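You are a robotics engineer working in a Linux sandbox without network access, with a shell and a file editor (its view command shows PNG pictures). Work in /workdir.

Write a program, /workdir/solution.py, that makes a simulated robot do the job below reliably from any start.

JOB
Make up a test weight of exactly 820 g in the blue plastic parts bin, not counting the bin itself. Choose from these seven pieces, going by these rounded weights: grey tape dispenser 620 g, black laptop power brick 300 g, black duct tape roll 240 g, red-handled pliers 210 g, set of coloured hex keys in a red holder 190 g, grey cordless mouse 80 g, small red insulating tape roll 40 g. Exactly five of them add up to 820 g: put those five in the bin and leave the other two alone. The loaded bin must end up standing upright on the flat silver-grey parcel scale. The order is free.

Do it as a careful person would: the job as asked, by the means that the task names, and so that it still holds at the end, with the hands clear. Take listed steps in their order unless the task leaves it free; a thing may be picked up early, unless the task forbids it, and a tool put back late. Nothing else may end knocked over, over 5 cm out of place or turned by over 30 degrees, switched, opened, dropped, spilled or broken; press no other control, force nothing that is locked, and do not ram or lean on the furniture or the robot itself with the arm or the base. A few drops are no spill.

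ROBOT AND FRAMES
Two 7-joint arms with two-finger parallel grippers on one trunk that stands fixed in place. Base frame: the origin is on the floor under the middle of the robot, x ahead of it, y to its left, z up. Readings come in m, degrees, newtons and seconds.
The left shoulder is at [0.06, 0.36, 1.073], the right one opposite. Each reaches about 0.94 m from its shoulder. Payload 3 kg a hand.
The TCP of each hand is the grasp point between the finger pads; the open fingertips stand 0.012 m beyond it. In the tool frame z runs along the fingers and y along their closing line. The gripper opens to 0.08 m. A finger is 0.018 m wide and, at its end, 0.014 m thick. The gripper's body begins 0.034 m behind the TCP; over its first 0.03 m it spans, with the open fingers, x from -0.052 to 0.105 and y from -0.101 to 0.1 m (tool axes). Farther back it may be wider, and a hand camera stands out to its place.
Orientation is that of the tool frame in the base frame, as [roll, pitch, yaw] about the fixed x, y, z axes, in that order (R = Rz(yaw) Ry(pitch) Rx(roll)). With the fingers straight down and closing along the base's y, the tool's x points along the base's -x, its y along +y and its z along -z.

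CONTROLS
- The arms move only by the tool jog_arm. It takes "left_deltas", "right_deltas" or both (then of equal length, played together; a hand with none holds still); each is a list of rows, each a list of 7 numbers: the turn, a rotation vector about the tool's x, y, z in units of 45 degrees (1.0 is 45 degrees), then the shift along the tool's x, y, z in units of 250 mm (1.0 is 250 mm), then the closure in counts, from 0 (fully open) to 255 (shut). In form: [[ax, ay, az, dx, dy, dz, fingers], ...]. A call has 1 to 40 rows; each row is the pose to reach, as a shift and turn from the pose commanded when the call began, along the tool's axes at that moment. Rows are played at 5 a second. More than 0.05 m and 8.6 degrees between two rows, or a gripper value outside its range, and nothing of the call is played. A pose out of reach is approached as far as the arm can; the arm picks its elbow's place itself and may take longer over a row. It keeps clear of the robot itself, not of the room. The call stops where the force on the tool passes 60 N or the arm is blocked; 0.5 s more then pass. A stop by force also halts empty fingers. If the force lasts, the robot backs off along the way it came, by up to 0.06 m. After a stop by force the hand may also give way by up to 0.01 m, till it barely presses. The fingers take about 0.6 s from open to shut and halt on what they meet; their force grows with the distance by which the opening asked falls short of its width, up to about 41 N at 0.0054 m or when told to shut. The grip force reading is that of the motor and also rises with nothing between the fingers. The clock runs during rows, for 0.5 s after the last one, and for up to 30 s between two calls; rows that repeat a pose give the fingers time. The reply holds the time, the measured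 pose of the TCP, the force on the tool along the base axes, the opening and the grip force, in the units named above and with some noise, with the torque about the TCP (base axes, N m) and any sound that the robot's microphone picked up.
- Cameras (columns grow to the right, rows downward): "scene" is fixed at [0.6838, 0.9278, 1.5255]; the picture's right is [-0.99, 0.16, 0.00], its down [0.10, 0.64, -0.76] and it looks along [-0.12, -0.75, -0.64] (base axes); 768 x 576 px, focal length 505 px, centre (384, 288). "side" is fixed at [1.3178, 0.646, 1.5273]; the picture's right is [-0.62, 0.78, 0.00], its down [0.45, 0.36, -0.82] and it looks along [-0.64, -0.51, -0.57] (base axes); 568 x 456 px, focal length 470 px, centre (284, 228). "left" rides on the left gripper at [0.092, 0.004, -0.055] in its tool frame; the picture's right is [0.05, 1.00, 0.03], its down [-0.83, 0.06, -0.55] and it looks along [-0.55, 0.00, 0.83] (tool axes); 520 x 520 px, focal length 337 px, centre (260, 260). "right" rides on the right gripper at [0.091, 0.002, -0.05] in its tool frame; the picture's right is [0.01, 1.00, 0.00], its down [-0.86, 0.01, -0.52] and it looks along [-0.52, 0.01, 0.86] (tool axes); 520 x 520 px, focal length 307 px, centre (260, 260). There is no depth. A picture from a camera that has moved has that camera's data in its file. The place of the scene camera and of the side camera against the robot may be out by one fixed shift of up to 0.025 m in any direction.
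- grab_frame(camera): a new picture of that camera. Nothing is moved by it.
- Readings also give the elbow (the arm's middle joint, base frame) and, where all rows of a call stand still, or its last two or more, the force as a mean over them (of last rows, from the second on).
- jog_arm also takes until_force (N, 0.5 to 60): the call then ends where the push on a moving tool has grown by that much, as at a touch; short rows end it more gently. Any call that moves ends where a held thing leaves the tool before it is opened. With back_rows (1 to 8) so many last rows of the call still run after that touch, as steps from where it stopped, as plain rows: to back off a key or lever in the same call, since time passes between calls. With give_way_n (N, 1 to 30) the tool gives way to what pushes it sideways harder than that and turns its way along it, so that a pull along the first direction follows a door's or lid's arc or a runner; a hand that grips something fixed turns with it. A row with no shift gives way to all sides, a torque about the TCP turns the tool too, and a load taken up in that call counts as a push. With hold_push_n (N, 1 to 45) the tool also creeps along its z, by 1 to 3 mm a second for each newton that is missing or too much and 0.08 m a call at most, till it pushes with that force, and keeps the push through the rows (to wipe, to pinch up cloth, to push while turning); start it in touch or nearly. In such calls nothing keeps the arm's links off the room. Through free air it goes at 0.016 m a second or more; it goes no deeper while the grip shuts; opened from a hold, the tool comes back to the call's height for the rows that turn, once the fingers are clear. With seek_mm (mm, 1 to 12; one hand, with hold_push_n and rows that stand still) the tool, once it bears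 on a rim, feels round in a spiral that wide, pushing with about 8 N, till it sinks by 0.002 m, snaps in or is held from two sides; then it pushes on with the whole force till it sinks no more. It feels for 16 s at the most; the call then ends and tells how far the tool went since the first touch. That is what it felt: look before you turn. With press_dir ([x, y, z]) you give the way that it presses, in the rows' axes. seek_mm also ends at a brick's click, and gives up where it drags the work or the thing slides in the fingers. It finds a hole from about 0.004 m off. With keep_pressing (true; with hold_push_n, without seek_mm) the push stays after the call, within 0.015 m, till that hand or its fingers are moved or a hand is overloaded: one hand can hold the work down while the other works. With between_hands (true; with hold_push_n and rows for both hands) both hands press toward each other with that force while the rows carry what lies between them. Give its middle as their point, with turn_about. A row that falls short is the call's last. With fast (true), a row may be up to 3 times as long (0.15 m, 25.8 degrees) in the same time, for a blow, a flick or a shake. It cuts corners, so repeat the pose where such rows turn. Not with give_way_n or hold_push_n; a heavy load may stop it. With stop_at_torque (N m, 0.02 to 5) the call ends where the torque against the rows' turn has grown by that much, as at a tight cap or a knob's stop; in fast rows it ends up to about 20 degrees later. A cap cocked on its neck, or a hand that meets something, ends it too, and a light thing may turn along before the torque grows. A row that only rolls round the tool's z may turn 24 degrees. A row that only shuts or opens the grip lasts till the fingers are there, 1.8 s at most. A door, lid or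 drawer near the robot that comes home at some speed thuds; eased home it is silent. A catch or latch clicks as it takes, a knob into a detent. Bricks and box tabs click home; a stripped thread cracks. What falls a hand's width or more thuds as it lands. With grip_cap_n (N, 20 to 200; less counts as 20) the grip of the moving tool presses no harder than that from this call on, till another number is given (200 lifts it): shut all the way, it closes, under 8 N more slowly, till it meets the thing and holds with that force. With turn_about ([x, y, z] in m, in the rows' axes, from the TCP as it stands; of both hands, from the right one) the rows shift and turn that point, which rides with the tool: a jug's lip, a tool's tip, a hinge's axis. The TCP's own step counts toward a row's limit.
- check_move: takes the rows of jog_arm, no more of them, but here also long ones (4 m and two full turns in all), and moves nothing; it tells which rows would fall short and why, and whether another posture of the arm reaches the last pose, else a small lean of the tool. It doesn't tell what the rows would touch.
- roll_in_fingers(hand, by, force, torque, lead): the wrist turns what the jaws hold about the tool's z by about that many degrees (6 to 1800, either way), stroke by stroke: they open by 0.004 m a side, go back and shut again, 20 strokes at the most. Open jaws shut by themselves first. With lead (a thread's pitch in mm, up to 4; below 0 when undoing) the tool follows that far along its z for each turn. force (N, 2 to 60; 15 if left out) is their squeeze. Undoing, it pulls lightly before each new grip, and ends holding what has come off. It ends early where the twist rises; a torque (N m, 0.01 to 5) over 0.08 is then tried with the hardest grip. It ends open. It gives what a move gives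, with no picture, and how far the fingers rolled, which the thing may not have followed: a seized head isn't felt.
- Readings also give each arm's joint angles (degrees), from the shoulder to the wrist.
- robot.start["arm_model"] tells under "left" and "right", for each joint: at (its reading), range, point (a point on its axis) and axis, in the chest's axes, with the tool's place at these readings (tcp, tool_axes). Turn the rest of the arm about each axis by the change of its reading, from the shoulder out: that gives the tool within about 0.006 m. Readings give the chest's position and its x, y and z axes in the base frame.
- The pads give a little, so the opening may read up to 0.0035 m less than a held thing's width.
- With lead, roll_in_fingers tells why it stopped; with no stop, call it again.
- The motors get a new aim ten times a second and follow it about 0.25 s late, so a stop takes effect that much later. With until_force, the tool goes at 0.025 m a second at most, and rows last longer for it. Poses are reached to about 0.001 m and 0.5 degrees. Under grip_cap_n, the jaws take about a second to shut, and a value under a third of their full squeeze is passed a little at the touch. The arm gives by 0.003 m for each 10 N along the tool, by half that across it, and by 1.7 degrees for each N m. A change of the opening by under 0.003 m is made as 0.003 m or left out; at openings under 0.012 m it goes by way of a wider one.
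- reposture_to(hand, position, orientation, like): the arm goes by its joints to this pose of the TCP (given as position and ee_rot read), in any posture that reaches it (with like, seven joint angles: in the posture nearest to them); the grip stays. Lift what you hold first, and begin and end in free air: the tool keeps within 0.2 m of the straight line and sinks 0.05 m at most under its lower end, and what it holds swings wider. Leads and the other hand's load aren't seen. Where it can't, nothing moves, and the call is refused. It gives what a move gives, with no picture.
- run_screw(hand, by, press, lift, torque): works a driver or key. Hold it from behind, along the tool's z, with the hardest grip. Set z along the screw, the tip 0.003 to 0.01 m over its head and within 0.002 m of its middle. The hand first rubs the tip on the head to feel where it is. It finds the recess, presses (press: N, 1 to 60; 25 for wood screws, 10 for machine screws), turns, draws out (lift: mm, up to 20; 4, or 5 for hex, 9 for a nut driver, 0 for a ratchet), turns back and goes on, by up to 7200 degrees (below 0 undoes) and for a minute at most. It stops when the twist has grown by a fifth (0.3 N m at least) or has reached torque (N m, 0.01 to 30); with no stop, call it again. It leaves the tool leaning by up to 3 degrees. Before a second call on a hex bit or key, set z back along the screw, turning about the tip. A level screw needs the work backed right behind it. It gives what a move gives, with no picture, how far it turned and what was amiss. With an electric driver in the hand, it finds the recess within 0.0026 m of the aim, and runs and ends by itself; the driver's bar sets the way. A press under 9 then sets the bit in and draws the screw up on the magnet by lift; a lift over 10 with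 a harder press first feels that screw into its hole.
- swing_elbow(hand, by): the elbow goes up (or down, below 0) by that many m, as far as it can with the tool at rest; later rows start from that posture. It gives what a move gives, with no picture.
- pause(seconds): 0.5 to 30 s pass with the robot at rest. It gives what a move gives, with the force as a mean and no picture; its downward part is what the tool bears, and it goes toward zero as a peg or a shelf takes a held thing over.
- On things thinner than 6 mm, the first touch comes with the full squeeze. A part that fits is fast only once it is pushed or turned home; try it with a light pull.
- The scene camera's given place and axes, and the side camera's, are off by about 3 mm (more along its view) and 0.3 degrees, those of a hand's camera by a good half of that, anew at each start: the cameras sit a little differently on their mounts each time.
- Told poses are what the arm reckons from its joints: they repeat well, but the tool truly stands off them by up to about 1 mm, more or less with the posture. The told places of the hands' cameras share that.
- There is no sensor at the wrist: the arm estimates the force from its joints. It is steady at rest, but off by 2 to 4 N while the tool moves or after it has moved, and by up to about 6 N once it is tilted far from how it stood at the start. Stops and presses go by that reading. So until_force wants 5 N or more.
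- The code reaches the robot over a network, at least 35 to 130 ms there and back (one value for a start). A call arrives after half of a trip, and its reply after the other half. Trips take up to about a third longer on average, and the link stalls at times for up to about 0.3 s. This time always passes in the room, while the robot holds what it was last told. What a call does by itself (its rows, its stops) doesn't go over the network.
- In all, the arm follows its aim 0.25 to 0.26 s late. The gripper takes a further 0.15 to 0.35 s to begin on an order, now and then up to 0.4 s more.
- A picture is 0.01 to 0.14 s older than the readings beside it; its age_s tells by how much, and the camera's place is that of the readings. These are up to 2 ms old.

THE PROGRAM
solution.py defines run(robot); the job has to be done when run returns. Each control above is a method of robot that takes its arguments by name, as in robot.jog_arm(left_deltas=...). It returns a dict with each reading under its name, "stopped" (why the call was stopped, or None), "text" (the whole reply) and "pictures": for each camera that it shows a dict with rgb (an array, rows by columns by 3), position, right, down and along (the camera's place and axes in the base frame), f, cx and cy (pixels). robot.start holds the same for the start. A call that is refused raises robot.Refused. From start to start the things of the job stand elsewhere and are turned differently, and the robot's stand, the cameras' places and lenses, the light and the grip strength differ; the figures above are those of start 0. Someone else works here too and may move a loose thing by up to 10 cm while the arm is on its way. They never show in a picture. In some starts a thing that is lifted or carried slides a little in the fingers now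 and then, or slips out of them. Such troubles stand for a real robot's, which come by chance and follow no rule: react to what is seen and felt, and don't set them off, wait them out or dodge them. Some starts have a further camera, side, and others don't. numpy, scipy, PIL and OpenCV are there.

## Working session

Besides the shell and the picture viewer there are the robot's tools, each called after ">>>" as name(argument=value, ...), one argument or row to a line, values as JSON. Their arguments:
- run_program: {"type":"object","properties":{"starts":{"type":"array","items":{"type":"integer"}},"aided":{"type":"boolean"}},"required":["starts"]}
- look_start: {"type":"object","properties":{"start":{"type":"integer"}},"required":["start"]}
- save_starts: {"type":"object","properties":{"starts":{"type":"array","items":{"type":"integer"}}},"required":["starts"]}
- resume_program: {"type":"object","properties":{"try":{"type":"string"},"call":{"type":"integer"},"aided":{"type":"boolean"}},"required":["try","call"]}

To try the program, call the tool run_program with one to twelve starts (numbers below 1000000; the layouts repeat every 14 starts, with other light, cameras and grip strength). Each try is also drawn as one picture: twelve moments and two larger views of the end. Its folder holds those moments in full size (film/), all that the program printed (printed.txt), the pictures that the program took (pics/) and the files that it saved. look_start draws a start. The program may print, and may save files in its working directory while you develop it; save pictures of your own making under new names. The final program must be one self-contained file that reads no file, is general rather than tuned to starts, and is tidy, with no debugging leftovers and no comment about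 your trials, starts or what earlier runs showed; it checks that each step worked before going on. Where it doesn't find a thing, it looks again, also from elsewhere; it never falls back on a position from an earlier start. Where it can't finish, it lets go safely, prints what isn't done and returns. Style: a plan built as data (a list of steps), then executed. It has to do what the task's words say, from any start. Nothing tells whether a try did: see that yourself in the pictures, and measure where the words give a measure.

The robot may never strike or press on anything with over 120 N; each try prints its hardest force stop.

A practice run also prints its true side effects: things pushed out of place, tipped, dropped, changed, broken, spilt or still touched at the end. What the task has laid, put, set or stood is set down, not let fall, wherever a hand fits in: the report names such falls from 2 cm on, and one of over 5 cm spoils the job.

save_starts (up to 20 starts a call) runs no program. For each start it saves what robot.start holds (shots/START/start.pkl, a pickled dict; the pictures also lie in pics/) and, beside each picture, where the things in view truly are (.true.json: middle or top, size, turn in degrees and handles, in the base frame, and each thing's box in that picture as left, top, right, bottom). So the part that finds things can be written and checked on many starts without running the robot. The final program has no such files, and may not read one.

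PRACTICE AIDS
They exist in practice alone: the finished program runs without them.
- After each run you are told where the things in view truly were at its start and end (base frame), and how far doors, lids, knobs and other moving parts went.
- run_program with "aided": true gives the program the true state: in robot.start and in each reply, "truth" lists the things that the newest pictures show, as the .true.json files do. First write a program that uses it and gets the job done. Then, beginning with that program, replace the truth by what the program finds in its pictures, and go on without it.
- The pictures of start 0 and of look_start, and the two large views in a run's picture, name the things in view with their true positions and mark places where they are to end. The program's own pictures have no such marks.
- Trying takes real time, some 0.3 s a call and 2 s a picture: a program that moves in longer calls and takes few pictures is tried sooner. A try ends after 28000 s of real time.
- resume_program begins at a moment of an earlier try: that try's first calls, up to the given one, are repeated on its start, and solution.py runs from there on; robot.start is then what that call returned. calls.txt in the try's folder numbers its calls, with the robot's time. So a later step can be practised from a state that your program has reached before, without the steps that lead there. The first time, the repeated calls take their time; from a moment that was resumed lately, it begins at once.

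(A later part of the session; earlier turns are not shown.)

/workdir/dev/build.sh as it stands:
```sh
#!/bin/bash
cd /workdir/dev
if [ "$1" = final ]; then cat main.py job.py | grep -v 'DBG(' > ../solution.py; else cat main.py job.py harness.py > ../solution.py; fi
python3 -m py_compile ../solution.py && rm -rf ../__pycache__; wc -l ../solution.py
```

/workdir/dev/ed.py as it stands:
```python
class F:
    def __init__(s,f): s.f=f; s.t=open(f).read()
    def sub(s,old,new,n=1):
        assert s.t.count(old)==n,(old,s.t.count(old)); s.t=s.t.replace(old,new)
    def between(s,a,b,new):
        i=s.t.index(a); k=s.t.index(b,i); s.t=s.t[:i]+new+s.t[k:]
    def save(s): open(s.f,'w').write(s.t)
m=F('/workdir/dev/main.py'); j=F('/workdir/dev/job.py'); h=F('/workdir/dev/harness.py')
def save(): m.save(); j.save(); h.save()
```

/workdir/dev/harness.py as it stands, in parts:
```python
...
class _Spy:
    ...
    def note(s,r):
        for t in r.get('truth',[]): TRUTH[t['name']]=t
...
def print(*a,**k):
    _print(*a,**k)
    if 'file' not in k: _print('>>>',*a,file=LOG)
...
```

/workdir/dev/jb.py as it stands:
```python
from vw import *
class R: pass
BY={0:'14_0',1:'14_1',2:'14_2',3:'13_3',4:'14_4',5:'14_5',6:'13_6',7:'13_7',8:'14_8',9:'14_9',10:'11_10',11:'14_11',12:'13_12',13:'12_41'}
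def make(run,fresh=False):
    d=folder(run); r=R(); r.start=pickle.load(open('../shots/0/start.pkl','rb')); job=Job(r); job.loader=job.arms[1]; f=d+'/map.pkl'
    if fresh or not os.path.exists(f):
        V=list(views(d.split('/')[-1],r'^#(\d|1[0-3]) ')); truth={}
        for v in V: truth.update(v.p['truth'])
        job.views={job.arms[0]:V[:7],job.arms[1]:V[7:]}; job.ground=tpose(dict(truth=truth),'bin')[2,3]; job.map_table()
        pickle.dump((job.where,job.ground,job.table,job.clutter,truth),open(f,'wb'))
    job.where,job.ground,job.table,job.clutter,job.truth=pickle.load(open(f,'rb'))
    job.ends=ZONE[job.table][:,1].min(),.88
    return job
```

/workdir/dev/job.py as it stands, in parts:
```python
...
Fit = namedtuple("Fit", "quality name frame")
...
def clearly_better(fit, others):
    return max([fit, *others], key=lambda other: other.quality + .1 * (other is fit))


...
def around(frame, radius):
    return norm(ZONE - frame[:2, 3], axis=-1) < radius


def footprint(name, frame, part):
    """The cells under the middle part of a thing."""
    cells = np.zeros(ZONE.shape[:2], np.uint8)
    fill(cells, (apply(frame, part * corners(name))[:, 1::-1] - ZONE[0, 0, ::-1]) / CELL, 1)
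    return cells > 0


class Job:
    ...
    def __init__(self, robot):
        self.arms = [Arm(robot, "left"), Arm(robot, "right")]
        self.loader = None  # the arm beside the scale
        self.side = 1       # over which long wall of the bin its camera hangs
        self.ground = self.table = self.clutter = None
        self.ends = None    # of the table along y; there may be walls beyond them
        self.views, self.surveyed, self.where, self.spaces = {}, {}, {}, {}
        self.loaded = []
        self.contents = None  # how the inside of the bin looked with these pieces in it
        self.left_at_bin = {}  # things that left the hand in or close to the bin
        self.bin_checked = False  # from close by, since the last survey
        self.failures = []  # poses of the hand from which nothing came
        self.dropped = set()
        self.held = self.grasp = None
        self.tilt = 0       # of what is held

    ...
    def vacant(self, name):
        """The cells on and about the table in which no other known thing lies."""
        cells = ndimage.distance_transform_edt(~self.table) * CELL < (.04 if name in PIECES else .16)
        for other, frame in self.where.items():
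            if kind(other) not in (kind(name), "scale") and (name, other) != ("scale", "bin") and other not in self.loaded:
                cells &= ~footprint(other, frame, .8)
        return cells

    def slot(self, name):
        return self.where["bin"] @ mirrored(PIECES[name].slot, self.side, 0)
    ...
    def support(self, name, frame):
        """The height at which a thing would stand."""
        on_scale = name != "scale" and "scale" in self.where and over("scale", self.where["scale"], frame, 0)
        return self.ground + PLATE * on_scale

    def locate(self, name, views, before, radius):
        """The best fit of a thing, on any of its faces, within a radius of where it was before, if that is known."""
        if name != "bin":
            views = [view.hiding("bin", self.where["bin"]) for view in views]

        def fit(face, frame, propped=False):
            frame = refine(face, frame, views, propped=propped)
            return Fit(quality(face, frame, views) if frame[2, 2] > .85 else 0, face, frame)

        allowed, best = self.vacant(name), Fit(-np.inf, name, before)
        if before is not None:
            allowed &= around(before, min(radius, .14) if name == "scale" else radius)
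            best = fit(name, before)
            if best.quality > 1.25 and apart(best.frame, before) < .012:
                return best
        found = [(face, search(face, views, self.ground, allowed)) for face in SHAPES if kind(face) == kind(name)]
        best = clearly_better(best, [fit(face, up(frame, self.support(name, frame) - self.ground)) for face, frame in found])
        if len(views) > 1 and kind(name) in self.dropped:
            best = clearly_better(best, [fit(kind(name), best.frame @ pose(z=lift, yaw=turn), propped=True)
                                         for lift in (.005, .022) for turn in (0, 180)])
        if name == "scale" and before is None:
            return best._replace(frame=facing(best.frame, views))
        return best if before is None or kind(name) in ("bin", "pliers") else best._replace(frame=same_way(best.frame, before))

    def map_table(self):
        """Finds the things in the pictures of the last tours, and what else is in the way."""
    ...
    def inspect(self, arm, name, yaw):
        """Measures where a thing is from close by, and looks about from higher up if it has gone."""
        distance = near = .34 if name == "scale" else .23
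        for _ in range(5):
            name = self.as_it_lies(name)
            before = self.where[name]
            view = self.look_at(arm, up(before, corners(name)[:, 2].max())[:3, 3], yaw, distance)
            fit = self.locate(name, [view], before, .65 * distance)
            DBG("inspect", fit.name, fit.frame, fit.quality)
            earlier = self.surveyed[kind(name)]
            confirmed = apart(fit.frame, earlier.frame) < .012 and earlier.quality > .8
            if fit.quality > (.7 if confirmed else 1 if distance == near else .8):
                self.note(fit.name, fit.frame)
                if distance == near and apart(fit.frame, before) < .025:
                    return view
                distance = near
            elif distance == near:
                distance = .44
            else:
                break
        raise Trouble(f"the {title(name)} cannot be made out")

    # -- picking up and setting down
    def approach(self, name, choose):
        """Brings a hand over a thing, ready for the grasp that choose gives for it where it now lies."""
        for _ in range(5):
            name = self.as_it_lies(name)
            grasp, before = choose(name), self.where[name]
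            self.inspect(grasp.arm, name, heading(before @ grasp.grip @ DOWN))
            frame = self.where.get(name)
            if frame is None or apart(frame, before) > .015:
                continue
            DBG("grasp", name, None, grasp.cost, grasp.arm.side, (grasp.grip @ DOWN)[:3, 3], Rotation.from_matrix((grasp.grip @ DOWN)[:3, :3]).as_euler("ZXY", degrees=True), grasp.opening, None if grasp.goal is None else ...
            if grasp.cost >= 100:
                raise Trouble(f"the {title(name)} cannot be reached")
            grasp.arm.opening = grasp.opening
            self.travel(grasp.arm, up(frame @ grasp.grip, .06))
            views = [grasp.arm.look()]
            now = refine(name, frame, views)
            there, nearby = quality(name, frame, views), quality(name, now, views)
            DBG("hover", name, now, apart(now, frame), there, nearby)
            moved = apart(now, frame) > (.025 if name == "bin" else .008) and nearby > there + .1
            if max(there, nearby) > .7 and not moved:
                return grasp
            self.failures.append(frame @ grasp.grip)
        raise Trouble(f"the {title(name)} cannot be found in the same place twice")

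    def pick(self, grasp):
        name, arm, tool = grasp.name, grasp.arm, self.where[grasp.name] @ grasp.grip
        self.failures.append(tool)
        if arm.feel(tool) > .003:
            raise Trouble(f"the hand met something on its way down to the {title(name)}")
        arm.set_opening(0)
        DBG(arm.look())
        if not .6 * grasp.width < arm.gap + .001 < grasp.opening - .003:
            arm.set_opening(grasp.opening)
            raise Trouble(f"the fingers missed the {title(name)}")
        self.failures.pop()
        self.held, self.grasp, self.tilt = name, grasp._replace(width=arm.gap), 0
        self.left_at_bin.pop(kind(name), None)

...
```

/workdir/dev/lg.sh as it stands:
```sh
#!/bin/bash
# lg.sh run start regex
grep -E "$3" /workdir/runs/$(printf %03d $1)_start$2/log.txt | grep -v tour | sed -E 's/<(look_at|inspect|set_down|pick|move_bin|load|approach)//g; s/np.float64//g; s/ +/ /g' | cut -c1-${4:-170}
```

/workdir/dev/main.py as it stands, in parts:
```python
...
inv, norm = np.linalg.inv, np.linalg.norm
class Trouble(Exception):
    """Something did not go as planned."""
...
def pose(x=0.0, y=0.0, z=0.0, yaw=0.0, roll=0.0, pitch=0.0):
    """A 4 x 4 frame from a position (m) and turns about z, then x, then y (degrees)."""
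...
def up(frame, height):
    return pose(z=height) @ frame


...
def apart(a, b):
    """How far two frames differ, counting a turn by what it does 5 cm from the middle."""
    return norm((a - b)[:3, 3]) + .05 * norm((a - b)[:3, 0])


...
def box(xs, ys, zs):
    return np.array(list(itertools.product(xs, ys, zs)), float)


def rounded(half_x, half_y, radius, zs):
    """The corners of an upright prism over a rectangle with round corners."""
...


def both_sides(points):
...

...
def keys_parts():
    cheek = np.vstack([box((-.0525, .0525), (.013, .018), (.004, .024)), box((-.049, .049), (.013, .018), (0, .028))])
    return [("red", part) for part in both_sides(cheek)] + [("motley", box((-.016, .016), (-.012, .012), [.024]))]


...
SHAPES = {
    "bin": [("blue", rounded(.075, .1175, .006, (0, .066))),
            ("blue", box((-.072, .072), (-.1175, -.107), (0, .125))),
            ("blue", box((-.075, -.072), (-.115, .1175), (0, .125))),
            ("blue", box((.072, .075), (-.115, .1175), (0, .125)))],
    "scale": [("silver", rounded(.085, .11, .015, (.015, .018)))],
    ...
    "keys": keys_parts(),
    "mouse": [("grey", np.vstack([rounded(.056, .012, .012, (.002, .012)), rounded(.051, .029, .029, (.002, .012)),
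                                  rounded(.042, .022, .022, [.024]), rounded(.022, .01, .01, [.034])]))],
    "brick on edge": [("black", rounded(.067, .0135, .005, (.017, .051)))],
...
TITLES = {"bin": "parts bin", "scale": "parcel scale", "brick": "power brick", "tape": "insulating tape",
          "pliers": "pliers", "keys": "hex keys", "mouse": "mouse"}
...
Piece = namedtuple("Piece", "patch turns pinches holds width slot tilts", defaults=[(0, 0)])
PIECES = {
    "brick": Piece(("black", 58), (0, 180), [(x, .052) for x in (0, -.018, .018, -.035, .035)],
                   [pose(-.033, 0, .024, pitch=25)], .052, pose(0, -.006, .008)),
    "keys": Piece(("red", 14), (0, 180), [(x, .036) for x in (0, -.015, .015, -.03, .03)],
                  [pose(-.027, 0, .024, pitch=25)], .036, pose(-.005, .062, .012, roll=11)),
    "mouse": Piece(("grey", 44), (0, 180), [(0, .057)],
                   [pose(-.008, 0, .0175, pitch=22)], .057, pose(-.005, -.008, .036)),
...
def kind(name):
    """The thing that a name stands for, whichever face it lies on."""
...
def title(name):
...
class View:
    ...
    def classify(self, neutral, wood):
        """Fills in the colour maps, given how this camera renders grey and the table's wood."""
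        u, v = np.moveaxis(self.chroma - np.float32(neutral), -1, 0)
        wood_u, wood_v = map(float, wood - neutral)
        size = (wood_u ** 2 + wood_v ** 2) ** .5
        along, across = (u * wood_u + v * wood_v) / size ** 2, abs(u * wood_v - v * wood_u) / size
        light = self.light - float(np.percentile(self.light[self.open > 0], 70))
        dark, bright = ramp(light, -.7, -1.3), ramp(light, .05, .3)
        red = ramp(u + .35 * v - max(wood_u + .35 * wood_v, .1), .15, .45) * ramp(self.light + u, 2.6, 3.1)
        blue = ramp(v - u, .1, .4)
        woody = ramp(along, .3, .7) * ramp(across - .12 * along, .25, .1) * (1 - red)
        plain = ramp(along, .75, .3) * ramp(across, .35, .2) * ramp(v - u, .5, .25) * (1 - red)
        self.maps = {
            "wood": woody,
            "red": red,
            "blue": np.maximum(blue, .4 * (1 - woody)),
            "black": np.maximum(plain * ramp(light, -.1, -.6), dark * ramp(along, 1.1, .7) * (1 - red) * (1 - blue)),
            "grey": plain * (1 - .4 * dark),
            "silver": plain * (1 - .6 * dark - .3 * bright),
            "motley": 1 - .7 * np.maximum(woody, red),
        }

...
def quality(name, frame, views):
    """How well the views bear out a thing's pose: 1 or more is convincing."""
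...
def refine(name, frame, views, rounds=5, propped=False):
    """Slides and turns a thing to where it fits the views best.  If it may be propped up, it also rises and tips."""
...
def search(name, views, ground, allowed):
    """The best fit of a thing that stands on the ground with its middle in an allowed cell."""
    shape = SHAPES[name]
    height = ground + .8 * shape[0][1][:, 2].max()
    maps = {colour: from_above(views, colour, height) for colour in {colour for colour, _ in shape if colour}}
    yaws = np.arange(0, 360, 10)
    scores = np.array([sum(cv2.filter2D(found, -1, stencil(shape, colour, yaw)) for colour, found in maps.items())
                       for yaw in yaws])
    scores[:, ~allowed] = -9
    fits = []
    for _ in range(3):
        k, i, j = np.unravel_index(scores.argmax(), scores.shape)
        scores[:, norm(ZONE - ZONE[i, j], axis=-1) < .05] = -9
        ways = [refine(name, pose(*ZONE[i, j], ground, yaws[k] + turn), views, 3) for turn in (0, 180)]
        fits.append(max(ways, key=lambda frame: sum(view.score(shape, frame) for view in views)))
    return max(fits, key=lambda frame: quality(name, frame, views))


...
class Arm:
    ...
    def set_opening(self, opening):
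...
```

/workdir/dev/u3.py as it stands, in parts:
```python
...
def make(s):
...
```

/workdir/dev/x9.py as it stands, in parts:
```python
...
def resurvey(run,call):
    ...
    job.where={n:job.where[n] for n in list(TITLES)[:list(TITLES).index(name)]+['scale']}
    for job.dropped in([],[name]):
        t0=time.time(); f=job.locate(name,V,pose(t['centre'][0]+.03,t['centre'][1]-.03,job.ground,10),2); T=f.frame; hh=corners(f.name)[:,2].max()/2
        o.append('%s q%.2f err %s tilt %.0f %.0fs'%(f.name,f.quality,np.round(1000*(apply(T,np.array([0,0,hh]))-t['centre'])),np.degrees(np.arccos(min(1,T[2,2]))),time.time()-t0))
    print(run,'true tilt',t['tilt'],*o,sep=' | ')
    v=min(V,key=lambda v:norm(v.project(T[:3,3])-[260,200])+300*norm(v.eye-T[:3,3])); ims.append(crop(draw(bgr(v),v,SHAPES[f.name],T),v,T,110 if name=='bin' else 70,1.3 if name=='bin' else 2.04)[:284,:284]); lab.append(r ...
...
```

```bash
cd /workdir/dev; python3 - <<'E'
from ed import *
m.sub('''    return [("red", part) for part in both_sides(cheek)] + [("motley", box((-.016, .016), (-.012, .012), [.024]))]''',
'''    keys = [(None, box((-.046, .046), (-.0125, .0125), [.022])), ("motley", box((-.016, .016), (-.012, .012), [.024]))]
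    return [("red", part) for part in both_sides(cheek)] + keys''')
m.sub('"mouse": [("grey", np.vstack([rounded(.056, .012, .012, (.002, .012)), rounded(.051, .029, .029, (.002, .012)),\n                                  rounded',
      '"mouse": [("slate", np.vstack([rounded(.056, .012, .012, (.002, .012)), rounded(.051, .029, .029, (.002, .012)),\n                                   rounded')
m.sub('Piece(("grey", 44)','Piece(("grey", 44)')
m.sub('''            "silver": plain''','''            "slate": plain * (1 - .4 * dark - .45 * bright),
            "silver": plain''')
m.sub('''    """The best fit of a thing that stands on the ground with its middle in an allowed cell."""''','''    """Rough poses of a thing at the likeliest few places among the allowed cells."""''')
m.sub('''    for _ in range(3):
        k, i, j''','''    for _ in range(4 if len(views) > 1 else 2):
        k, i, j''')
m.sub('''    return max(fits, key=lambda frame: quality(name, frame, views))''','''    return fits''')
j.between('        def fit(face, frame, propped=False):','        if len(views) > 1 and kind(name) in self.dropped:','''        def rate(face, frame):
            doubts = sum(norm((frame - place)[:2, 3]) < .05 for place in self.letdowns[kind(name)]) * (len(views) > 1)
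            if kind(name) not in self.dropped:
                doubts += (face != name) / 2 + (before is not None and norm((frame - before)[:2, 3]) > .16)
            return Fit(quality(face, frame, views) * (frame[2, 2] > .85) - .25 * doubts, face, frame)

        def fit(face, frame, propped=False):
            return rate(face, refine(face, frame, views, propped=propped))

        allowed, best = self.vacant(name), Fit(-np.inf, name, before)
        if before is not None:
            allowed &= around(before, min(radius, .14) if name == "scale" else radius)
            best = fit(name, before)
            if best.quality > 1.15 and apart(best.frame, before) < .012 and kind(name) not in self.dropped:
                return best
        found = [max((rate(face, up(frame, self.support(name, frame) - self.ground))
                      for frame in search(face, views, self.ground, allowed)), key=lambda rough: rough.quality)
                 for face in SHAPES if kind(face) == kind(name)]
        best = clearly_better(best, [fit(face, frame) for _, face, frame in found])
''')
j.sub('''            if kind(other) not in (kind(name), "scale") and (name, other) != ("scale", "bin") and other not in self.loaded:
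                cells &= ~footprint(other, frame, .8)
''','''            if kind(other) not in (kind(name), "scale") and (name, other) != ("scale", "bin") and other not in self.loaded:
                cells &= ~footprint(other, frame, .8)
        if name in PIECES and kind(name) not in self.dropped | set(self.left_at_bin):
            cells &= ~footprint("scale", self.where["scale"], 1)
''')
j.sub('''        self.dropped = set()
''','''        self.letdowns = {name: [] for name in TITLES}  # places where a thing was looked or reached for in vain
        self.dropped = set()
''')
j.sub('''                break
        raise Trouble(f"the {title(name)} cannot be made out")''','''                break
        self.letdowns[kind(name)].append(self.surveyed[kind(name)].frame)
        raise Trouble(f"the {title(name)} cannot be made out")''')
j.sub('''            arm.set_opening(grasp.opening)
            raise Trouble(f"the fingers missed''','''            arm.set_opening(grasp.opening)
            self.letdowns[kind(name)].append(self.where[name])
            raise Trouble(f"the fingers missed''')
j.sub('''            self.failures.append(frame @ grasp.grip)
        raise Trouble(f"the {title(name)} cannot be found''','''            self.failures.append(frame @ grasp.grip)
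        self.letdowns[kind(name)].append(self.surveyed[kind(name)].frame)
        raise Trouble(f"the {title(name)} cannot be found''')
save()
E
grep -n "search(" *.py | grep -v -E "^(main|job)_v|^job0|^lib0" | head -20; cat > y7.py <<'E'
from x9 import *
job=make('18_10',True); print({k:round(float(v.quality),2) for k,v in job.surveyed.items()})
V=resurvey('18_10',40); job.note('bin',pose(.679,-.478,.807,13)); job.views={0:V}
t0=time.time(); job.map_table(); print(time.time()-t0)
for k,v in job.surveyed.items(): print(v.name,v.quality,v.frame[:3,3])
E
python3 y7.py; python3 x9.py
```

```text
job.py:181:                      for frame in search(face, views, self.ground, allowed)), key=lambda rough: rough.quality)
main.py:450:def search(name, views, ground, allowed):
pv.py:13:    P=[(n,i,p) for n in sys.argv[1].split(',') for i,p in enumerate(load(n)) if re.search(sys.argv[2],f"#{i} {p['tag']} {p['cam']}")]
t3.py:6:        T=tpose(V[0].p,n); C=search(sh,S,.78); F[n]=C[0][1]
t4.py:7:    V=views(RUNS[k]); S=[v for v in V if 'near' not in v.p['tag']]; C=search(SHAPES[n],S,.78); print([(round(q,2),T[:2,3].round(2)) for q,T in C],tpose(V[0].p,n)[:3,3],quality(SHAPES[n],tpose(V[0].p,n),S))
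u1.py:33:        F=refine(n,search(n,V,z0,table),V); T=tpose(q,n)
u1.py:35:        K[n]=F; B=search(n,V,z0,table&(norm(ZONE-T[:2,3],axis=-1)>.12))
vis.py:243:def search(shape, views, ground, count=3):
vw.py:27:            if re.search(regex,f"#{i} {p['tag']} {p['cam']}"):
w3.py:5:        m=re.search(r'gap ([\d.]+) ([\d.]+)',l)
w3.py:9:        m=re.search(r'pic#(\d+) \w (\S+) (\w+) true in tool (\[.*?\]) yaw (\S+) tilt (\S+)',l)
x5.py:5:        if 'STOP' in l and re.search(r'\): the (he|h)',l):
x5.py:8:            print(f.split('/')[2],m[1],m[4][:22],name,m[6],'->',re.search(r'tilt.*',nxt[0])[0] if nxt else '')
x7.py:9:                o.append('F%.2f'%quality(f,search(f,V,job.ground,al),V))
x7.py:10:                if f!=n: o.append('S%.2f'%quality(f,search(f,V,job.ground,around(job.where[n],.04)),V))
x8.py:7:        m=re.search(r'pic#\d+ (\w) (\w+)\S* (.*?) true in tool \[([^\]]*)\] yaw (\S+) tilt (\d+)',l)
x8.py:14:        if 'STOP' in l and re.search(r'\): the (he|h)',l) and out: out[-1]+='(F)' if 'forced' in l else '!%d'%(t-t0); ref=None
y3.py:11:                G=search(face,W,job.ground,job.vacant(name)&~around(T,.07)); G=refine(face,up(G,job.support(name,G)-job.ground),W); fs.append((quality(face,G,W),face,G))
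y3.py:13:                    G=refine(face,search(face,W,job.ground,around(T,.05)),W); fs.append((quality(face,G,W),face+'@',G))
y3.py:22:    L=[a for a in sorted(RUNS.items()) if re.search(sys.argv[1],a[1])]
{'bin': 1.21, 'scale': 1.68, 'brick': 1.18, 'tape': 1.69, 'pliers': 1.43, 'keys': 1.22, 'mouse': 1.11}
3.939883232116699
bin 1.248948609989965 [ 0.677 -0.479  0.807]
scale 1.9584587005198542 [ 0.693 -0.477  0.789]
brick 1.201410656545537 [0.653 0.179 0.789]
tape 1.6834196748654122 [0.606 0.089 0.789]
pliers 1.4391402357609293 [0.703 0.346 0.789]
keys 1.2382617848313786 [0.749 0.057 0.789]
mouse 1.089714651793847 [0.713 0.482 0.789]Traceback (most recent call last):
  File "/workdir/dev/x9.py", line 18, in <module>
    t0=time.time(); f=job.locate(name,V,pose(t['centre'][0]+.03,t['centre'][1]-.03,job.ground,10),2); T=f.frame; hh=corners(f.name)[:,2].max()/2
                      ~~~~~~~~~~^^^^^^^^^^^^^^^^^^^^^^^^^^^^^^^^^^^^^^^^^^^^^^^^^^^^^^^^^^^^^^^^^^^^
  File "<string>", line 846, in locate
  File "<string>", line 782, in vacant
TypeError: unsupported operand type(s) for |: 'list' and 'set'
```

```bash
cd /workdir/dev; sed -i 's/in(\[\],\[name\])/in({name},)/' x9.py; python3 - <<'E'
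from ed import *
j.sub('if best.quality > 1.15 and apart(best.frame, before) < .012 and kind(name) not in self.dropped:','if best.quality > 1.25 and apart(best.frame, before) < .012:')
save()
E
python3 x9.py; ./lg.sh 18 5 '>>>|STOP|## (grasp|loaded|short)' 150 | head -70
```

```text
16_0 | true tilt | 14 | brick q1.41 err [  1.   3. -10.] tilt 12 3s
16_13 | true tilt | 8 | brick q1.68 err [ 0.  1. -6.] tilt 5 3s
16_8 | true tilt | 0 | brick q1.72 err [-1.  0. -6.] tilt 3 2s
16_6 | true tilt | 6 | bin q0.92 err [-0.  1.  4.] tilt 3 5s
16_1 | true tilt | 165 | pliers ajar q0.83 err [-10.   8.   0.] tilt 0 10s
16_9 | true tilt | 90 | tape on edge q1.42 err [ 1.  1. -1.] tilt 0 4s
16_13 | true tilt | 163 | mouse q1.50 err [ 5. -1. 21.] tilt 15 2s
15_5 | true tilt | 90 | keys on edge q1.04 err [ 1. -2. -1.] tilt 0 4s
16_9 | true tilt | 0 | brick q1.70 err [-1.  1. -5.] tilt 1 2s
16_0 | true tilt | 1 | bin q1.42 err [-0. -3. -1.] tilt 0 3s
16_9 | true tilt | 179 | pliers q1.50 err [-1. -5. -1.] tilt 0 12s
16_0 | true tilt | 0 | mouse q1.17 err [ 1. -2. -2.] tilt 0 2s
16_1 | true tilt | 0 | keys q1.44 err [-1. -0.  0.] tilt 0 4s
15_4 | true tilt | 0 | tape q1.66 err [ 1. -0. -0.] tilt 0 3s
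 33 t91 l feel_table [624.3, 63.6, 784.3] F [1.2, -1.4, -0.4] gap 0.0206 0.1 STOP stopped in row 20 (left hand): the force
 34 t92 l feel_table [624.0, 64.1, 784.3] F [0.2, -1.0, -0.7] gap 0.0206 0.1 STOP stopped in row 4 (left hand): the force 
 ## grasp bin 0.026 right [0.073 0. 0.105] [90. 0. 0.] 0.05 (array([ 0.73 , -0.443]), -81)
 50 t146 r set_down bin [741.3, -515.0, 896.3] F [-0.3, -0.1, -0.5] gap 0.0029 39.0 STOP stopped in row 12 (right hand): the forc
 51 t147 r set_down bin [742.5, -514.8, 897.6] F [0.5, 0.0, 3.4] gap 0.0029 39.1 STOP stopped in row 6 (right hand): the force
 ## grasp brick 0.313 left [0. 0. 0.015] [-0. 0. 0.] 0.068 (array([0.68 , 0.032]), -60)
108 t259 l set_down brick [679.9, 32.6, 787.2] F [0.9, -0.1, -2.4] gap 0.0521 38.9 STOP stopped in row 14 (left hand): the force
109 t261 l set_down brick [680.2, 32.3, 787.5] F [0.2, 1.2, -1.2] gap 0.0521 38.2 STOP stopped in row 5 (left hand): the force 
 ## grasp brick 0.001 right [ 0.033 -0. 0.024] [180. 0. 25.] 0.068 None
 ## short brick -0.0
 ## loaded brick at [ 0.724 -0.444 0.798] 99 err [-0.9 -0.1 5.1] -180 in bin [ 0. -6. 18.] tilt 0 0.991
 ## grasp keys 0.937 right [0. 0. 0.018] [-24. 0. -28.] 0.063 (array([ 0.712, -0.192]), 60)
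141 t332 r lift keys [807.8, -10.5, 819.9] F [2.1, -0.7, -0.3] gap 0.0 29.9 STOP stopped in row 4 (right hand): the held 
>>> Trying to put the hex keys in the bin: it slipped out of the fingers.
 ## grasp keys 0.811 right [0.015 0. 0.018] [-12. 0. -28.] 0.057 (array([ 0.712, -0.192]), 60)
192 t437 r set_down keys [720.1, -179.1, 789.7] F [1.8, 0.4, 1.6] gap 0.0361 39.0 STOP stopped in row 14 (right hand): the forc
193 t439 r set_down keys [719.6, -178.4, 789.5] F [1.1, -0.2, 1.4] gap 0.0361 38.7 STOP stopped in row 5 (right hand): the force
 ## grasp keys 0.0 right [-0.027 0. 0.024] [-0. 0. 25.] 0.052 None
 ## short keys -0.0
 ## loaded keys at [ 0.791 -0.435 0.802] 100 err [2.2 2.8 8.1] 2 in bin [ 7. 59. 19.] tilt 0 0.949
 ## grasp mouse 0.767 left [0. 0. 0.017] [-168. 0. -14.] 0.07 (array([0.68 , 0.032]), 120)
230 t511 l set_down mouse [680.7, 32.1, 790.5] F [-0.2, -1.1, 0.4] gap 0.0563 38.9 STOP stopped in row 14 (left hand): the force
231 t513 l set_down mouse [679.8, 31.8, 790.4] F [0.0, -1.7, -1.0] gap 0.0563 38.8 STOP stopped in row 6 (left hand): the force 
 ## grasp mouse 0.001 right [-0.008 0. 0.018] [-0. 0. 22.] 0.073 None
 ## short mouse 0.001
 ## loaded mouse at [ 0.722 -0.447 0.826] 100 err [-0.6 1.8 5.1] 178 in bin [ 7. -8. 49.] tilt 0 0.831
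 ## grasp tape 0.0 right [0. 0. 0.018] [80. 0. 16.] 0.078 None
261 t577 r travel<put_in tape [691.0, -231.4, 851.8] F [-1.8, 0.0, 1.1] gap 0.0273 0.1 STOP stopped in row 9 (right hand): the held 
>>> Trying to put the insulating tape in the bin: it slipped out of the fingers.
 ## grasp tape 0.0 right [0. 0. 0.018] [60. 0. 16.] 0.078 None
308 t669 r travel<put_in tape [720.5, -297.8, 956.0] F [-0.9, -0.5, -0.7] gap 0.0414 0.1 STOP stopped in row 9 (right hand): the held ('heard', 'thud'
>>> Trying to put the insulating tape in the bin: it slipped out of the fingers.
 ## loaded tape at [ 0.795 -0.462 0.833] 100 err [ 83.1 -176.3 61.6] 10 in bin [-156. 9. -8.] tilt 0 0.0
 ## grasp tape 0.037 right [0. 0. 0.018] [-80. 0. 0.] 0.078 None
 ## short tape 0.0
 ## loaded tape at [ 0.795 -0.462 0.833] 100 err [-3.3 0.9 11.6] -154 in bin [33. 63. 41.] tilt 0 0.833
 ## grasp pliers 0.397 left [-0.005 0. 0.015] [180. 0. 0.] 0.062 (array([ 0.648, -0.096]), 150)
380 t817 l set_down pliers [652.9, -98.6, 787.0] F [-0.2, 0.8, -0.6] gap 0.0496 39.1 STOP stopped in row 14 (left hand): the force
381 t818 l set_down pliers [652.5, -98.8, 787.0] F [0.5, 1.5, 0.2] gap 0.0496 38.2 STOP stopped in row 5 (left hand): the force 
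 ## grasp pliers 0.035 right [-0.066 0. 0.016] [180. 0. 30.] 0.07 None
 ## short pliers 0.0
 ## loaded pliers at [ 0.715 -0.443 0.794] -170 err [ 18.6 -8.5 -27.9] -20 in bin [-19. -35. 40.] tilt 27 1.172
>>> The bin stands on the scale with the five pieces in it.
```

```bash
cd /workdir/dev; sed -i "s/print(run,'true tilt'/print(run,round(t['centre'][2]-job.ground,3),'true tilt'/" x9.py; python3 x9.py | grep brick; ./build.sh
```

```text
16_0 | 0.03 | true tilt | 14 | brick q1.41 err [  1.   3. -10.] tilt 12 3s
16_13 | 0.024 | true tilt | 8 | brick q1.68 err [ 0.  1. -6.] tilt 5 3s
16_8 | 0.042 | true tilt | 0 | brick q1.72 err [-1.  0. -6.] tilt 3 2s
16_9 | 0.014 | true tilt | 0 | brick q1.70 err [-1.  1. -5.] tilt 1 2s
1342 ../solution.py
```

>>> run_program(
  starts=[100,101,102,103,104,105,106,107,108,109,110,111],
  aided=true,
)

```text
start 100: the program ran to its end; ended at 642 s after 280 calls; force stops 0; side effects: none; picture: runs/019_start100/film.png
truly, at the start (base frame, m): laptop power brick middle [0.696, 0.188, 0.789], turned -148.0 degrees; parts bin middle [0.708, -0.163, 0.837], turned 2.0 degrees; hex key set middle [0.816, 0.076, 0.789], turned 31.0 degrees; pliers middle [0.709, 0.292, 0.783], turned 3.0 degrees; cordless mouse middle [0.773, 0.486, 0.793], turned 2.0 degrees; insulating tape middle [0.654, 0.047, 0.784], turned -31.0 degrees; parcel scale middle [0.663, -0.484, 0.784], turned -88.0 degrees
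truly, at the end (base frame, m): laptop power brick middle [0.677, -0.475, 0.811], turned -178.0 degrees; parts bin middle [0.677, -0.482, 0.855], turned 3.0 degrees; hex key set middle [0.67, -0.544, 0.811], turned 3.0 degrees; pliers middle [0.701, -0.446, 0.835], turned 114.0 degrees; cordless mouse middle [0.677, -0.493, 0.842], turned -94.0 degrees; insulating tape middle [0.651, -0.551, 0.834], turned -109.0 degrees; parcel scale middle [0.663, -0.484, 0.784], turned -88.0 degrees; parcel scale tare button middle [0.58, -0.543, 0.794], slid to -0.0 (shut 0.0, open 0.002); water bottle middle [0.647, 0.684, 0.881], turned -26.0 degrees
truly, parts that move: sixteen amp breaker lever turns from -35 (shut) to 35 (open) degrees: -35 at the start, -35 to -35 on the way, -35 at the end; parcel scale tare button slides from 0 (shut) to 2 (open) mm: -0 at the start, -0 to -0 on the way, -0 at the end
The bin stands on the scale with the five pieces in it.

start 101: the program ran to its end; ended at 1087 s after 489 calls; force stops 0; side effects: none; picture: runs/019_start101/film.png
truly, at the start (base frame, m): laptop power brick middle [0.698, 0.102, 0.785], turned -23.0 degrees; parts bin middle [0.639, -0.278, 0.833], turned -34.0 degrees; hex key set middle [0.785, 0.425, 0.785], turned -38.0 degrees; pliers middle [0.728, 0.232, 0.779], turned 165.0 degrees; cordless mouse middle [0.812, -0.005, 0.789], turned -108.0 degrees; insulating tape middle [0.61, -0.004, 0.78], turned 82.0 degrees; parcel scale middle [0.684, -0.561, 0.78], turned 165.0 degrees; sixteen amp breaker lever middle [0.902, 0.311, 0.855], turned to -35.0 degrees (shut -35.0, open 35.0); lid middle [0.653, 0.585, 0.981], turned -85.0 degrees; sixteen amp breaker middle [0.912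, 0.311, 0.817], turned -3.0 degrees; breaker rail board middle [0.908, 0.251, 0.78], turned -3.0 degrees
truly, at the end (base frame, m): laptop power brick middle [0.676, -0.576, 0.807], turned -105.0 degrees; parts bin middle [0.682, -0.578, 0.851], turned 76.0 degrees; hex key set middle [0.74, -0.597, 0.807], turned -103.0 degrees; pliers middle [0.652, -0.561, 0.845], turned 167.0 degrees; cordless mouse middle [0.68, -0.586, 0.838], turned 160.0 degrees; insulating tape middle [0.735, -0.623, 0.83], turned 111.0 degrees; parcel scale middle [0.685, -0.567, 0.78], turned 165.0 degrees; lid middle [0.653, 0.585, 0.981], turned -85.0 degrees; water bottle middle [0.653, 0.585, 0.877], turned -85.0 degrees; parcel scale tare button middle [0.654, -0.47, 0.79], slid to -0.0 (shut 0.0, open 0.002)
truly, parts that move: sixteen amp breaker lever turns from -35 (shut) to 35 (open) degrees: -35 at the start, -35 to -35 on the way, -35 at the end; parcel scale tare button slides from 0 (shut) to 2 (open) mm: -0 at the start, -0 to -0 on the way, -0 at the end
Trying to stand the bin on the scale: it slipped out of the fingers.
Trying to stand the bin on the scale: it slipped out of the fingers.
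Trying to put the insulating tape in the bin: it slipped out of the fingers.
Trying to put the insulating tape in the bin: it slipped out of the fingers.
Trying to put the pliers in the bin: it slipped out of the fingers.
The bin stands on the scale with the five pieces in it.

start 102: the program did not end by itself; ended at 698 s after 304 calls; force stops 0; side effects: none; picture: runs/019_start102/film.png
truly, at the start (base frame, m): laptop power brick middle [0.721, 0.437, 0.797], turned -120.0 degrees; parts bin middle [0.708, -0.223, 0.846], turned 2.0 degrees; hex key set middle [0.839, 0.051, 0.797], turned -104.0 degrees; pliers middle [0.716, 0.234, 0.791], turned -162.0 degrees; cordless mouse middle [0.708, 0.15, 0.801], turned -80.0 degrees; insulating tape middle [0.656, 0.029, 0.793], turned 19.0 degrees; parcel scale middle [0.737, -0.49, 0.792], turned -56.0 degrees; sixteen amp breaker lever middle [0.901, 0.384, 0.867], turned to -35.0 degrees (shut -35.0, open 35.0)
truly, at the end (base frame, m): laptop power brick middle [0.744, -0.476, 0.819], turned -146.0 degrees; parts bin middle [0.748, -0.481, 0.864], turned 34.0 degrees; hex key set middle [0.777, -0.534, 0.823], turned -146.0 degrees; pliers middle [0.716, 0.234, 0.791], turned -162.0 degrees; cordless mouse middle [0.739, -0.477, 0.85], turned -56.0 degrees; insulating tape middle [0.718, -0.309, 0.793], turned -34.0 degrees; parcel scale middle [0.737, -0.49, 0.792], turned -56.0 degrees; light bulb box middle [0.618, 0.675, 0.842], turned 19.0 degrees; parcel scale tare button middle [0.695, -0.583, 0.802], slid to -0.0 (shut 0.0, open 0.002)
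truly, parts that move: sixteen amp breaker lever turns from -35 (shut) to 35 (open) degrees: -35 at the start, -35 to -35 on the way, -35 at the end; parcel scale tare button slides from 0 (shut) to 2 (open) mm: -0 at the start, -0 to -0 on the way, -0 at the end
Trying to put the hex keys in the bin: it slipped out of the fingers.
Trying to put the insulating tape in the bin: it slipped out of the fingers.

start 103: the program did not end by itself; ended at 220 s after 80 calls; force stops 0; side effects: none; picture: runs/019_start103/film.png
truly, at the start (base frame, m): laptop power brick middle [0.684, 0.465, 0.785], turned 0.0 degrees; parts bin middle [0.654, -0.197, 0.834], turned 107.0 degrees; hex key set middle [0.807, -0.01, 0.786], turned 107.0 degrees; pliers middle [0.705, 0.237, 0.779], turned 90.0 degrees; cordless mouse middle [0.78, 0.157, 0.79], turned 170.0 degrees; insulating tape middle [0.614, -0.061, 0.781], turned 72.0 degrees; parcel scale middle [0.734, -0.456, 0.781], turned 8.0 degrees
truly, at the end (base frame, m): laptop power brick middle [0.684, 0.465, 0.785], turned 0.0 degrees; parts bin middle [0.707, -0.373, 0.852], turned 101.0 degrees; hex key set middle [0.807, -0.01, 0.786], turned 107.0 degrees; pliers middle [0.705, 0.237, 0.779], turned 90.0 degrees; cordless mouse middle [0.78, 0.157, 0.79], turned 170.0 degrees; insulating tape middle [0.614, -0.061, 0.781], turned 72.0 degrees; parcel scale middle [0.734, -0.456, 0.781], turned 8.0 degrees
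truly, parts that move: sixteen amp breaker lever turns from -35 (shut) to 35 (open) degrees: -35 at the start, -35 to -35 on the way, -35 at the end; parcel scale tare button slides from 0 (shut) to 2 (open) mm: -0 at the start, -0 to -0 on the way, -0 at the end
Trying to stand the bin on the scale: it slipped out of the fingers.

start 104: the program ran to its end; ended at 669 s after 289 calls; force stops 0; side effects: none; picture: runs/019_start104/film.png
truly, at the start (base frame, m): laptop power brick middle [0.732, 0.145, 0.784], turned -161.0 degrees; parts bin middle [0.644, -0.085, 0.833], turned 113.0 degrees; hex key set middle [0.666, 0.413, 0.785], turned 26.0 degrees; pliers middle [0.692, 0.337, 0.778], turned 4.0 degrees; cordless mouse middle [0.695, 0.243, 0.789], turned 93.0 degrees; insulating tape middle [0.563, 0.161, 0.78], turned 153.0 degrees; parcel scale middle [0.672, -0.416, 0.78], turned 117.0 degrees
truly, at the end (base frame, m): laptop power brick middle [0.666, -0.432, 0.806], turned 29.0 degrees; parts bin middle [0.661, -0.421, 0.851], turned -154.0 degrees; hex key set middle [0.628, -0.367, 0.807], turned -154.0 degrees; pliers middle [0.673, -0.453, 0.839], turned -63.0 degrees; cordless mouse middle [0.648, -0.41, 0.838], turned -62.0 degrees; insulating tape middle [0.592, -0.37, 0.83], turned 77.0 degrees; parcel scale middle [0.672, -0.416, 0.78], turned 117.0 degrees; mug middle [0.658, 0.566, 0.818], turned 111.0 degrees
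truly, parts that move: sixteen amp breaker lever turns from -35 (shut) to 35 (open) degrees: -35 at the start, -35 to -35 on the way, -35 at the end; parcel scale tare button slides from 0 (shut) to 2 (open) mm: -0 at the start, -0 to -0 on the way, -0 at the end
The bin stands on the scale with the five pieces in it.

start 105: the program did not end by itself; ended at 197 s after 70 calls; force stops 0; side effects: none; picture: runs/019_start105/film.png
truly, at the start (base frame, m): laptop power brick middle [0.735, 0.161, 0.789], turned 179.0 degrees; parts bin middle [0.634, -0.11, 0.838], turned -104.0 degrees; hex key set middle [0.682, 0.235, 0.789], turned 4.0 degrees; pliers middle [0.669, 0.321, 0.783], turned 7.0 degrees; cordless mouse middle [0.648, 0.48, 0.793], turned -144.0 degrees; insulating tape middle [0.598, 0.112, 0.785], turned -62.0 degrees; parcel scale middle [0.737, -0.399, 0.784], turned -17.0 degrees; duct tape middle [0.883, -0.003, 0.799], turned -1.0 degrees
truly, at the end (base frame, m): laptop power brick middle [0.735, 0.161, 0.789], turned 179.0 degrees; parts bin middle [0.741, -0.388, 0.856], turned 73.0 degrees; hex key set middle [0.682, 0.235, 0.789], turned 4.0 degrees; pliers middle [0.669, 0.321, 0.783], turned 7.0 degrees; cordless mouse middle [0.648, 0.48, 0.793], turned -144.0 degrees; insulating tape middle [0.598, 0.112, 0.785], turned -62.0 degrees; parcel scale middle [0.737, -0.399, 0.784], turned -17.0 degrees; sixteen amp breaker lever middle [0.87, 0.51, 0.859], turned to -35.0 degrees (shut -35.0, open 35.0); sixteen amp breaker middle [0.88, 0.508, 0.822], turned -12.0 degrees; screw terminal middle [0.768, 0.61, 0.782], turned -44.0 degrees; screw terminal middle [0.829, 0.641, 0.782], turned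 -118.0 degrees; screw terminal middle [0.794, 0.685, 0.782], turned -121.0 degrees; breaker rail board middle [0.867, 0.449, 0.784], turned -12.0 degrees; screw terminal middle [0.872, 0.673, 0.782], turned -114.0 degrees; screw terminal middle [0.921, 0.593, 0.782], turned 50.0 degrees; green wire end middle [0.822, 0.715, 0.777], turned 121.0 degrees
truly, parts that move: sixteen amp breaker lever turns from -35 (shut) to 35 (open) degrees: -35 at the start, -35 to -35 on the way, -35 at the end; parcel scale tare button slides from 0 (shut) to 2 (open) mm: -0 at the start, -0 to -0 on the way, -0 at the end

start 106: the program did not end by itself; ended at 135 s after 41 calls; force stops 0; side effects: none; picture: runs/019_start106/film.png
truly, at the start (base frame, m): laptop power brick middle [0.719, 0.417, 0.784], turned -56.0 degrees; parts bin middle [0.675, -0.214, 0.833], turned -89.0 degrees; hex key set middle [0.682, 0.201, 0.784], turned -146.0 degrees; pliers middle [0.713, 0.314, 0.778], turned -16.0 degrees; cordless mouse middle [0.759, -0.025, 0.788], turned -126.0 degrees; insulating tape middle [0.603, 0.012, 0.78], turned -162.0 degrees; parcel scale middle [0.748, -0.448, 0.779], turned 0.0 degrees
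truly, at the end (base frame, m): laptop power brick middle [0.719, 0.417, 0.784], turned -56.0 degrees; parts bin middle [0.675, -0.214, 0.833], turned -89.0 degrees; hex key set middle [0.682, 0.201, 0.784], turned -146.0 degrees; pliers middle [0.713, 0.314, 0.778], turned -16.0 degrees; cordless mouse middle [0.759, -0.025, 0.788], turned -126.0 degrees; insulating tape middle [0.603, 0.012, 0.78], turned -162.0 degrees; parcel scale middle [0.748, -0.448, 0.779], turned 0.0 degrees; parcel scale tare button middle [0.803, -0.534, 0.79], slid to -0.0 (shut 0.0, open 0.002); mug middle [0.981, -0.233, 0.818], turned 168.0 degrees; light bulb box middle [0.635, 0.636, 0.829], turned 28.0 degrees; short cable offcut middle [1.108, -0.378, 0.778], turned 56.0 degrees
truly, parts that move: sixteen amp breaker lever turns from -35 (shut) to 35 (open) degrees: -35 at the start, -35 to -35 on the way, -35 at the end; parcel scale tare button slides from 0 (shut) to 2 (open) mm: -0 at the start, -0 to -0 on the way, -0 at the end

start 107: the program ran to its end; ended at 891 s after 395 calls; force stops 1, the hardest at 108 N; side effects: none; picture: runs/019_start107/film.png
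truly, at the start (base frame, m): laptop power brick middle [0.73, 0.466, 0.785], turned 12.0 degrees; parts bin middle [0.7, -0.162, 0.834], turned -169.0 degrees; hex key set middle [0.819, 0.099, 0.786], turned 162.0 degrees; pliers middle [0.776, 0.34, 0.779], turned -113.0 degrees; cordless mouse middle [0.655, 0.148, 0.79], turned 133.0 degrees; insulating tape middle [0.606, 0.018, 0.781], turned 66.0 degrees; parcel scale middle [0.732, -0.445, 0.781], turned 102.0 degrees; sixteen amp breaker lever middle [0.9, 0.402, 0.856], turned to -35.0 degrees (shut -35.0, open 35.0); sixteen amp breaker middle [0.91, 0.404, 0.818], turned 9.0 degrees
truly, at the end (base frame, m): laptop power brick middle [0.722, -0.458, 0.807], turned -168.0 degrees; parts bin middle [0.718, -0.448, 0.852], turned -168.0 degrees; hex key set middle [0.702, -0.392, 0.808], turned 12.0 degrees; pliers middle [0.72, -0.486, 0.848], turned -83.0 degrees; cordless mouse middle [0.717, -0.453, 0.839], turned -75.0 degrees; insulating tape middle [0.673, -0.396, 0.831], turned -16.0 degrees; parcel scale middle [0.732, -0.445, 0.781], turned 102.0 degrees; mug middle [0.637, 0.62, 0.819], turned 102.0 degrees
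truly, parts that move: sixteen amp breaker lever turns from -35 (shut) to 35 (open) degrees: -35 at the start, -35 to -35 on the way, -35 at the end; parcel scale tare button slides from 0 (shut) to 2 (open) mm: -0 at the start, -0 to -0 on the way, -0 at the end
Trying to put the hex keys in the bin: it slipped out of the fingers.
Trying to put the insulating tape in the bin: it slipped out of the fingers.
Trying to put the pliers in the bin: the left arm stopped short (stopped in row 24 (left hand): the force on the tool passed its limit at 108 N (the readings are from after the stop); the commanded pose is now the measured one).
Trying to put the pliers in the bin: it slipped out of the fingers.
The bin stands on the scale with the five pieces in it.

start 108: the program ran to its end; ended at 737 s after 319 calls; force stops 0; side effects: none; picture: runs/019_start108/film.png
truly, at the start (base frame, m): laptop power brick middle [0.655, 0.178, 0.804], turned 10.0 degrees; parts bin middle [0.673, -0.229, 0.852], turned -168.0 degrees; hex key set middle [0.75, 0.057, 0.804], turned 112.0 degrees; pliers middle [0.7, 0.339, 0.798], turned -37.0 degrees; cordless mouse middle [0.716, 0.482, 0.808], turned -7.0 degrees; insulating tape middle [0.607, 0.089, 0.799], turned 93.0 degrees; parcel scale middle [0.695, -0.476, 0.799], turned 103.0 degrees
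truly, at the end (base frame, m): laptop power brick middle [0.681, -0.473, 0.826], turned -167.0 degrees; parts bin middle [0.68, -0.466, 0.87], turned -167.0 degrees; hex key set middle [0.662, -0.41, 0.826], turned 12.0 degrees; pliers middle [0.688, -0.499, 0.86], turned -83.0 degrees; cordless mouse middle [0.676, -0.456, 0.857], turned -71.0 degrees; insulating tape middle [0.634, -0.394, 0.849], turned 21.0 degrees; parcel scale middle [0.695, -0.476, 0.799], turned 103.0 degrees
truly, parts that move: sixteen amp breaker lever turns from -35 (shut) to 35 (open) degrees: -35 at the start, -35 to -35 on the way, -35 at the end; parcel scale tare button slides from 0 (shut) to 2 (open) mm: -0 at the start, -0 to -0 on the way, -0 at the end
Trying to put the pliers in the bin: it slipped out of the fingers.
Trying to put the pliers in the bin: the right arm stopped short (stopped in row 20 (right hand): the arm was blocked (forearm on something outside); the commanded pose is now the measured one).
Trying to put the pliers in the bin: the right arm stopped short (stopped in row 3 (right hand): the arm was blocked (forearm on something outside); the commanded pose is now the measured one).
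Trying to put the pliers in the bin: the right arm stopped short (stopped in row 4 (right hand): the arm was blocked; the commanded pose is now the measured one).
Trying to put the pliers in the bin: the right arm stopped short (stopped in row 3 (right hand): the arm was blocked; the commanded pose is now the measured one).
Trying to put the pliers in the bin: the right arm stopped short (stopped in row 4 (right hand): the arm was blocked; the commanded pose is now the measured one).
The bin stands on the scale with the five pieces in it.

start 109: the program did not end by itself; ended at 230 s after 86 calls; force stops 0; side effects: none; picture: runs/019_start109/film.png
truly, at the start (base frame, m): laptop power brick middle [0.785, 0.126, 0.803], turned 41.0 degrees; parts bin middle [0.702, -0.141, 0.852], turned 60.0 degrees; hex key set middle [0.73, 0.434, 0.803], turned -124.0 degrees; pliers middle [0.713, 0.286, 0.797], turned -147.0 degrees; cordless mouse middle [0.727, 0.203, 0.807], turned -75.0 degrees; insulating tape middle [0.653, 0.081, 0.799], turned -86.0 degrees; parcel scale middle [0.739, -0.42, 0.798], turned -139.0 degrees
truly, at the end (base frame, m): laptop power brick middle [0.785, 0.126, 0.803], turned 41.0 degrees; parts bin middle [0.747, -0.433, 0.87], turned 132.0 degrees; hex key set middle [0.726, 0.438, 0.803], turned -132.0 degrees; pliers middle [0.662, 0.308, 0.797], turned -120.0 degrees; cordless mouse middle [0.727, 0.203, 0.807], turned -75.0 degrees; insulating tape middle [0.653, 0.081, 0.799], turned -86.0 degrees; parcel scale middle [0.739, -0.42, 0.798], turned -139.0 degrees; lid middle [0.716, 0.628, 0.999], turned -106.0 degrees; pen pot middle [0.585, 0.566, 0.838], turned -157.0 degrees; duct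 tape middle [0.936, -0.061, 0.813], turned -18.0 degrees; water bottle middle [0.716, 0.628, 0.896], turned -106.0 degrees
truly, parts that move: parcel scale tare button slides from 0 (shut) to 2 (open) mm: -0 at the start, -0 to -0 on the way, -0 at the end; sixteen amp breaker lever turns from -35 (shut) to 35 (open) degrees: -35 at the start, -35 to -35 on the way, -35 at the end

start 110: the program ran to its end; ended at 634 s after 271 calls; force stops 0; side effects: none; picture: runs/019_start110/film.png
truly, at the start (base frame, m): laptop power brick middle [0.734, 0.116, 0.794], turned 148.0 degrees; parts bin middle [0.68, -0.063, 0.843], turned -70.0 degrees; hex key set middle [0.718, 0.307, 0.794], turned 10.0 degrees; pliers middle [0.682, 0.383, 0.788], turned 7.0 degrees; cordless mouse middle [0.575, 0.497, 0.798], turned 115.0 degrees; insulating tape middle [0.555, 0.152, 0.79], turned 49.0 degrees; parcel scale middle [0.75, -0.343, 0.789], turned 15.0 degrees
truly, at the end (base frame, m): laptop power brick middle [0.738, -0.335, 0.816], turned 107.0 degrees; parts bin middle [0.747, -0.332, 0.861], turned 107.0 degrees; hex key set middle [0.806, -0.321, 0.816], turned -72.0 degrees; pliers middle [0.711, -0.336, 0.854], turned -163.0 degrees; cordless mouse middle [0.745, -0.336, 0.847], turned 16.0 degrees; insulating tape middle [0.812, -0.345, 0.84], turned 58.0 degrees; parcel scale middle [0.75, -0.343, 0.789], turned 15.0 degrees; mug middle [0.564, 0.738, 0.828], turned 128.0 degrees
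truly, parts that move: sixteen amp breaker lever turns from -35 (shut) to 35 (open) degrees: -35 at the start, -35 to -35 on the way, -35 at the end; parcel scale tare button slides from 0 (shut) to 2 (open) mm: -0 at the start, -0 to -0 on the way, -0 at the end
The bin stands on the scale with the five pieces in it.

start 111: the program ran to its end; ended at 759 s after 331 calls; force stops 0; side effects: none; picture: runs/019_start111/film.png
truly, at the start (base frame, m): laptop power brick middle [0.675, 0.425, 0.79], turned 53.0 degrees; parts bin middle [0.639, -0.143, 0.838], turned -151.0 degrees; hex key set middle [0.705, 0.15, 0.79], turned -99.0 degrees; pliers middle [0.721, 0.272, 0.784], turned 8.0 degrees; cordless mouse middle [0.785, 0.08, 0.794], turned -47.0 degrees; insulating tape middle [0.596, 0.104, 0.785], turned -110.0 degrees; parcel scale middle [0.607, -0.444, 0.785], turned -104.0 degrees; lid middle [0.94, -0.29, 0.986], turned 15.0 degrees
truly, at the end (base frame, m): laptop power brick middle [0.617, -0.454, 0.812], turned -14.0 degrees; parts bin middle [0.62, -0.446, 0.856], turned 165.0 degrees; hex key set middle [0.63, -0.385, 0.812], turned 166.0 degrees; pliers middle [0.605, -0.48, 0.856], turned -107.0 degrees; cordless mouse middle [0.612, -0.453, 0.843], turned -102.0 degrees; insulating tape middle [0.604, -0.379, 0.835], turned 153.0 degrees; parcel scale middle [0.607, -0.444, 0.785], turned -104.0 degrees; parcel scale tare button middle [0.51, -0.476, 0.795], slid to -0.0 (shut 0.0, open 0.002)
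truly, parts that move: parcel scale tare button slides from 0 (shut) to 2 (open) mm: -0 at the start, -0 to -0 on the way, -0 at the end; sixteen amp breaker lever turns from -35 (shut) to 35 (open) degrees: -35 at the start, -35 to -35 on the way, -35 at the end
Trying to put the pliers in the bin: the pliers did not go down into the bin.
The bin stands on the scale with the five pieces in it.
```

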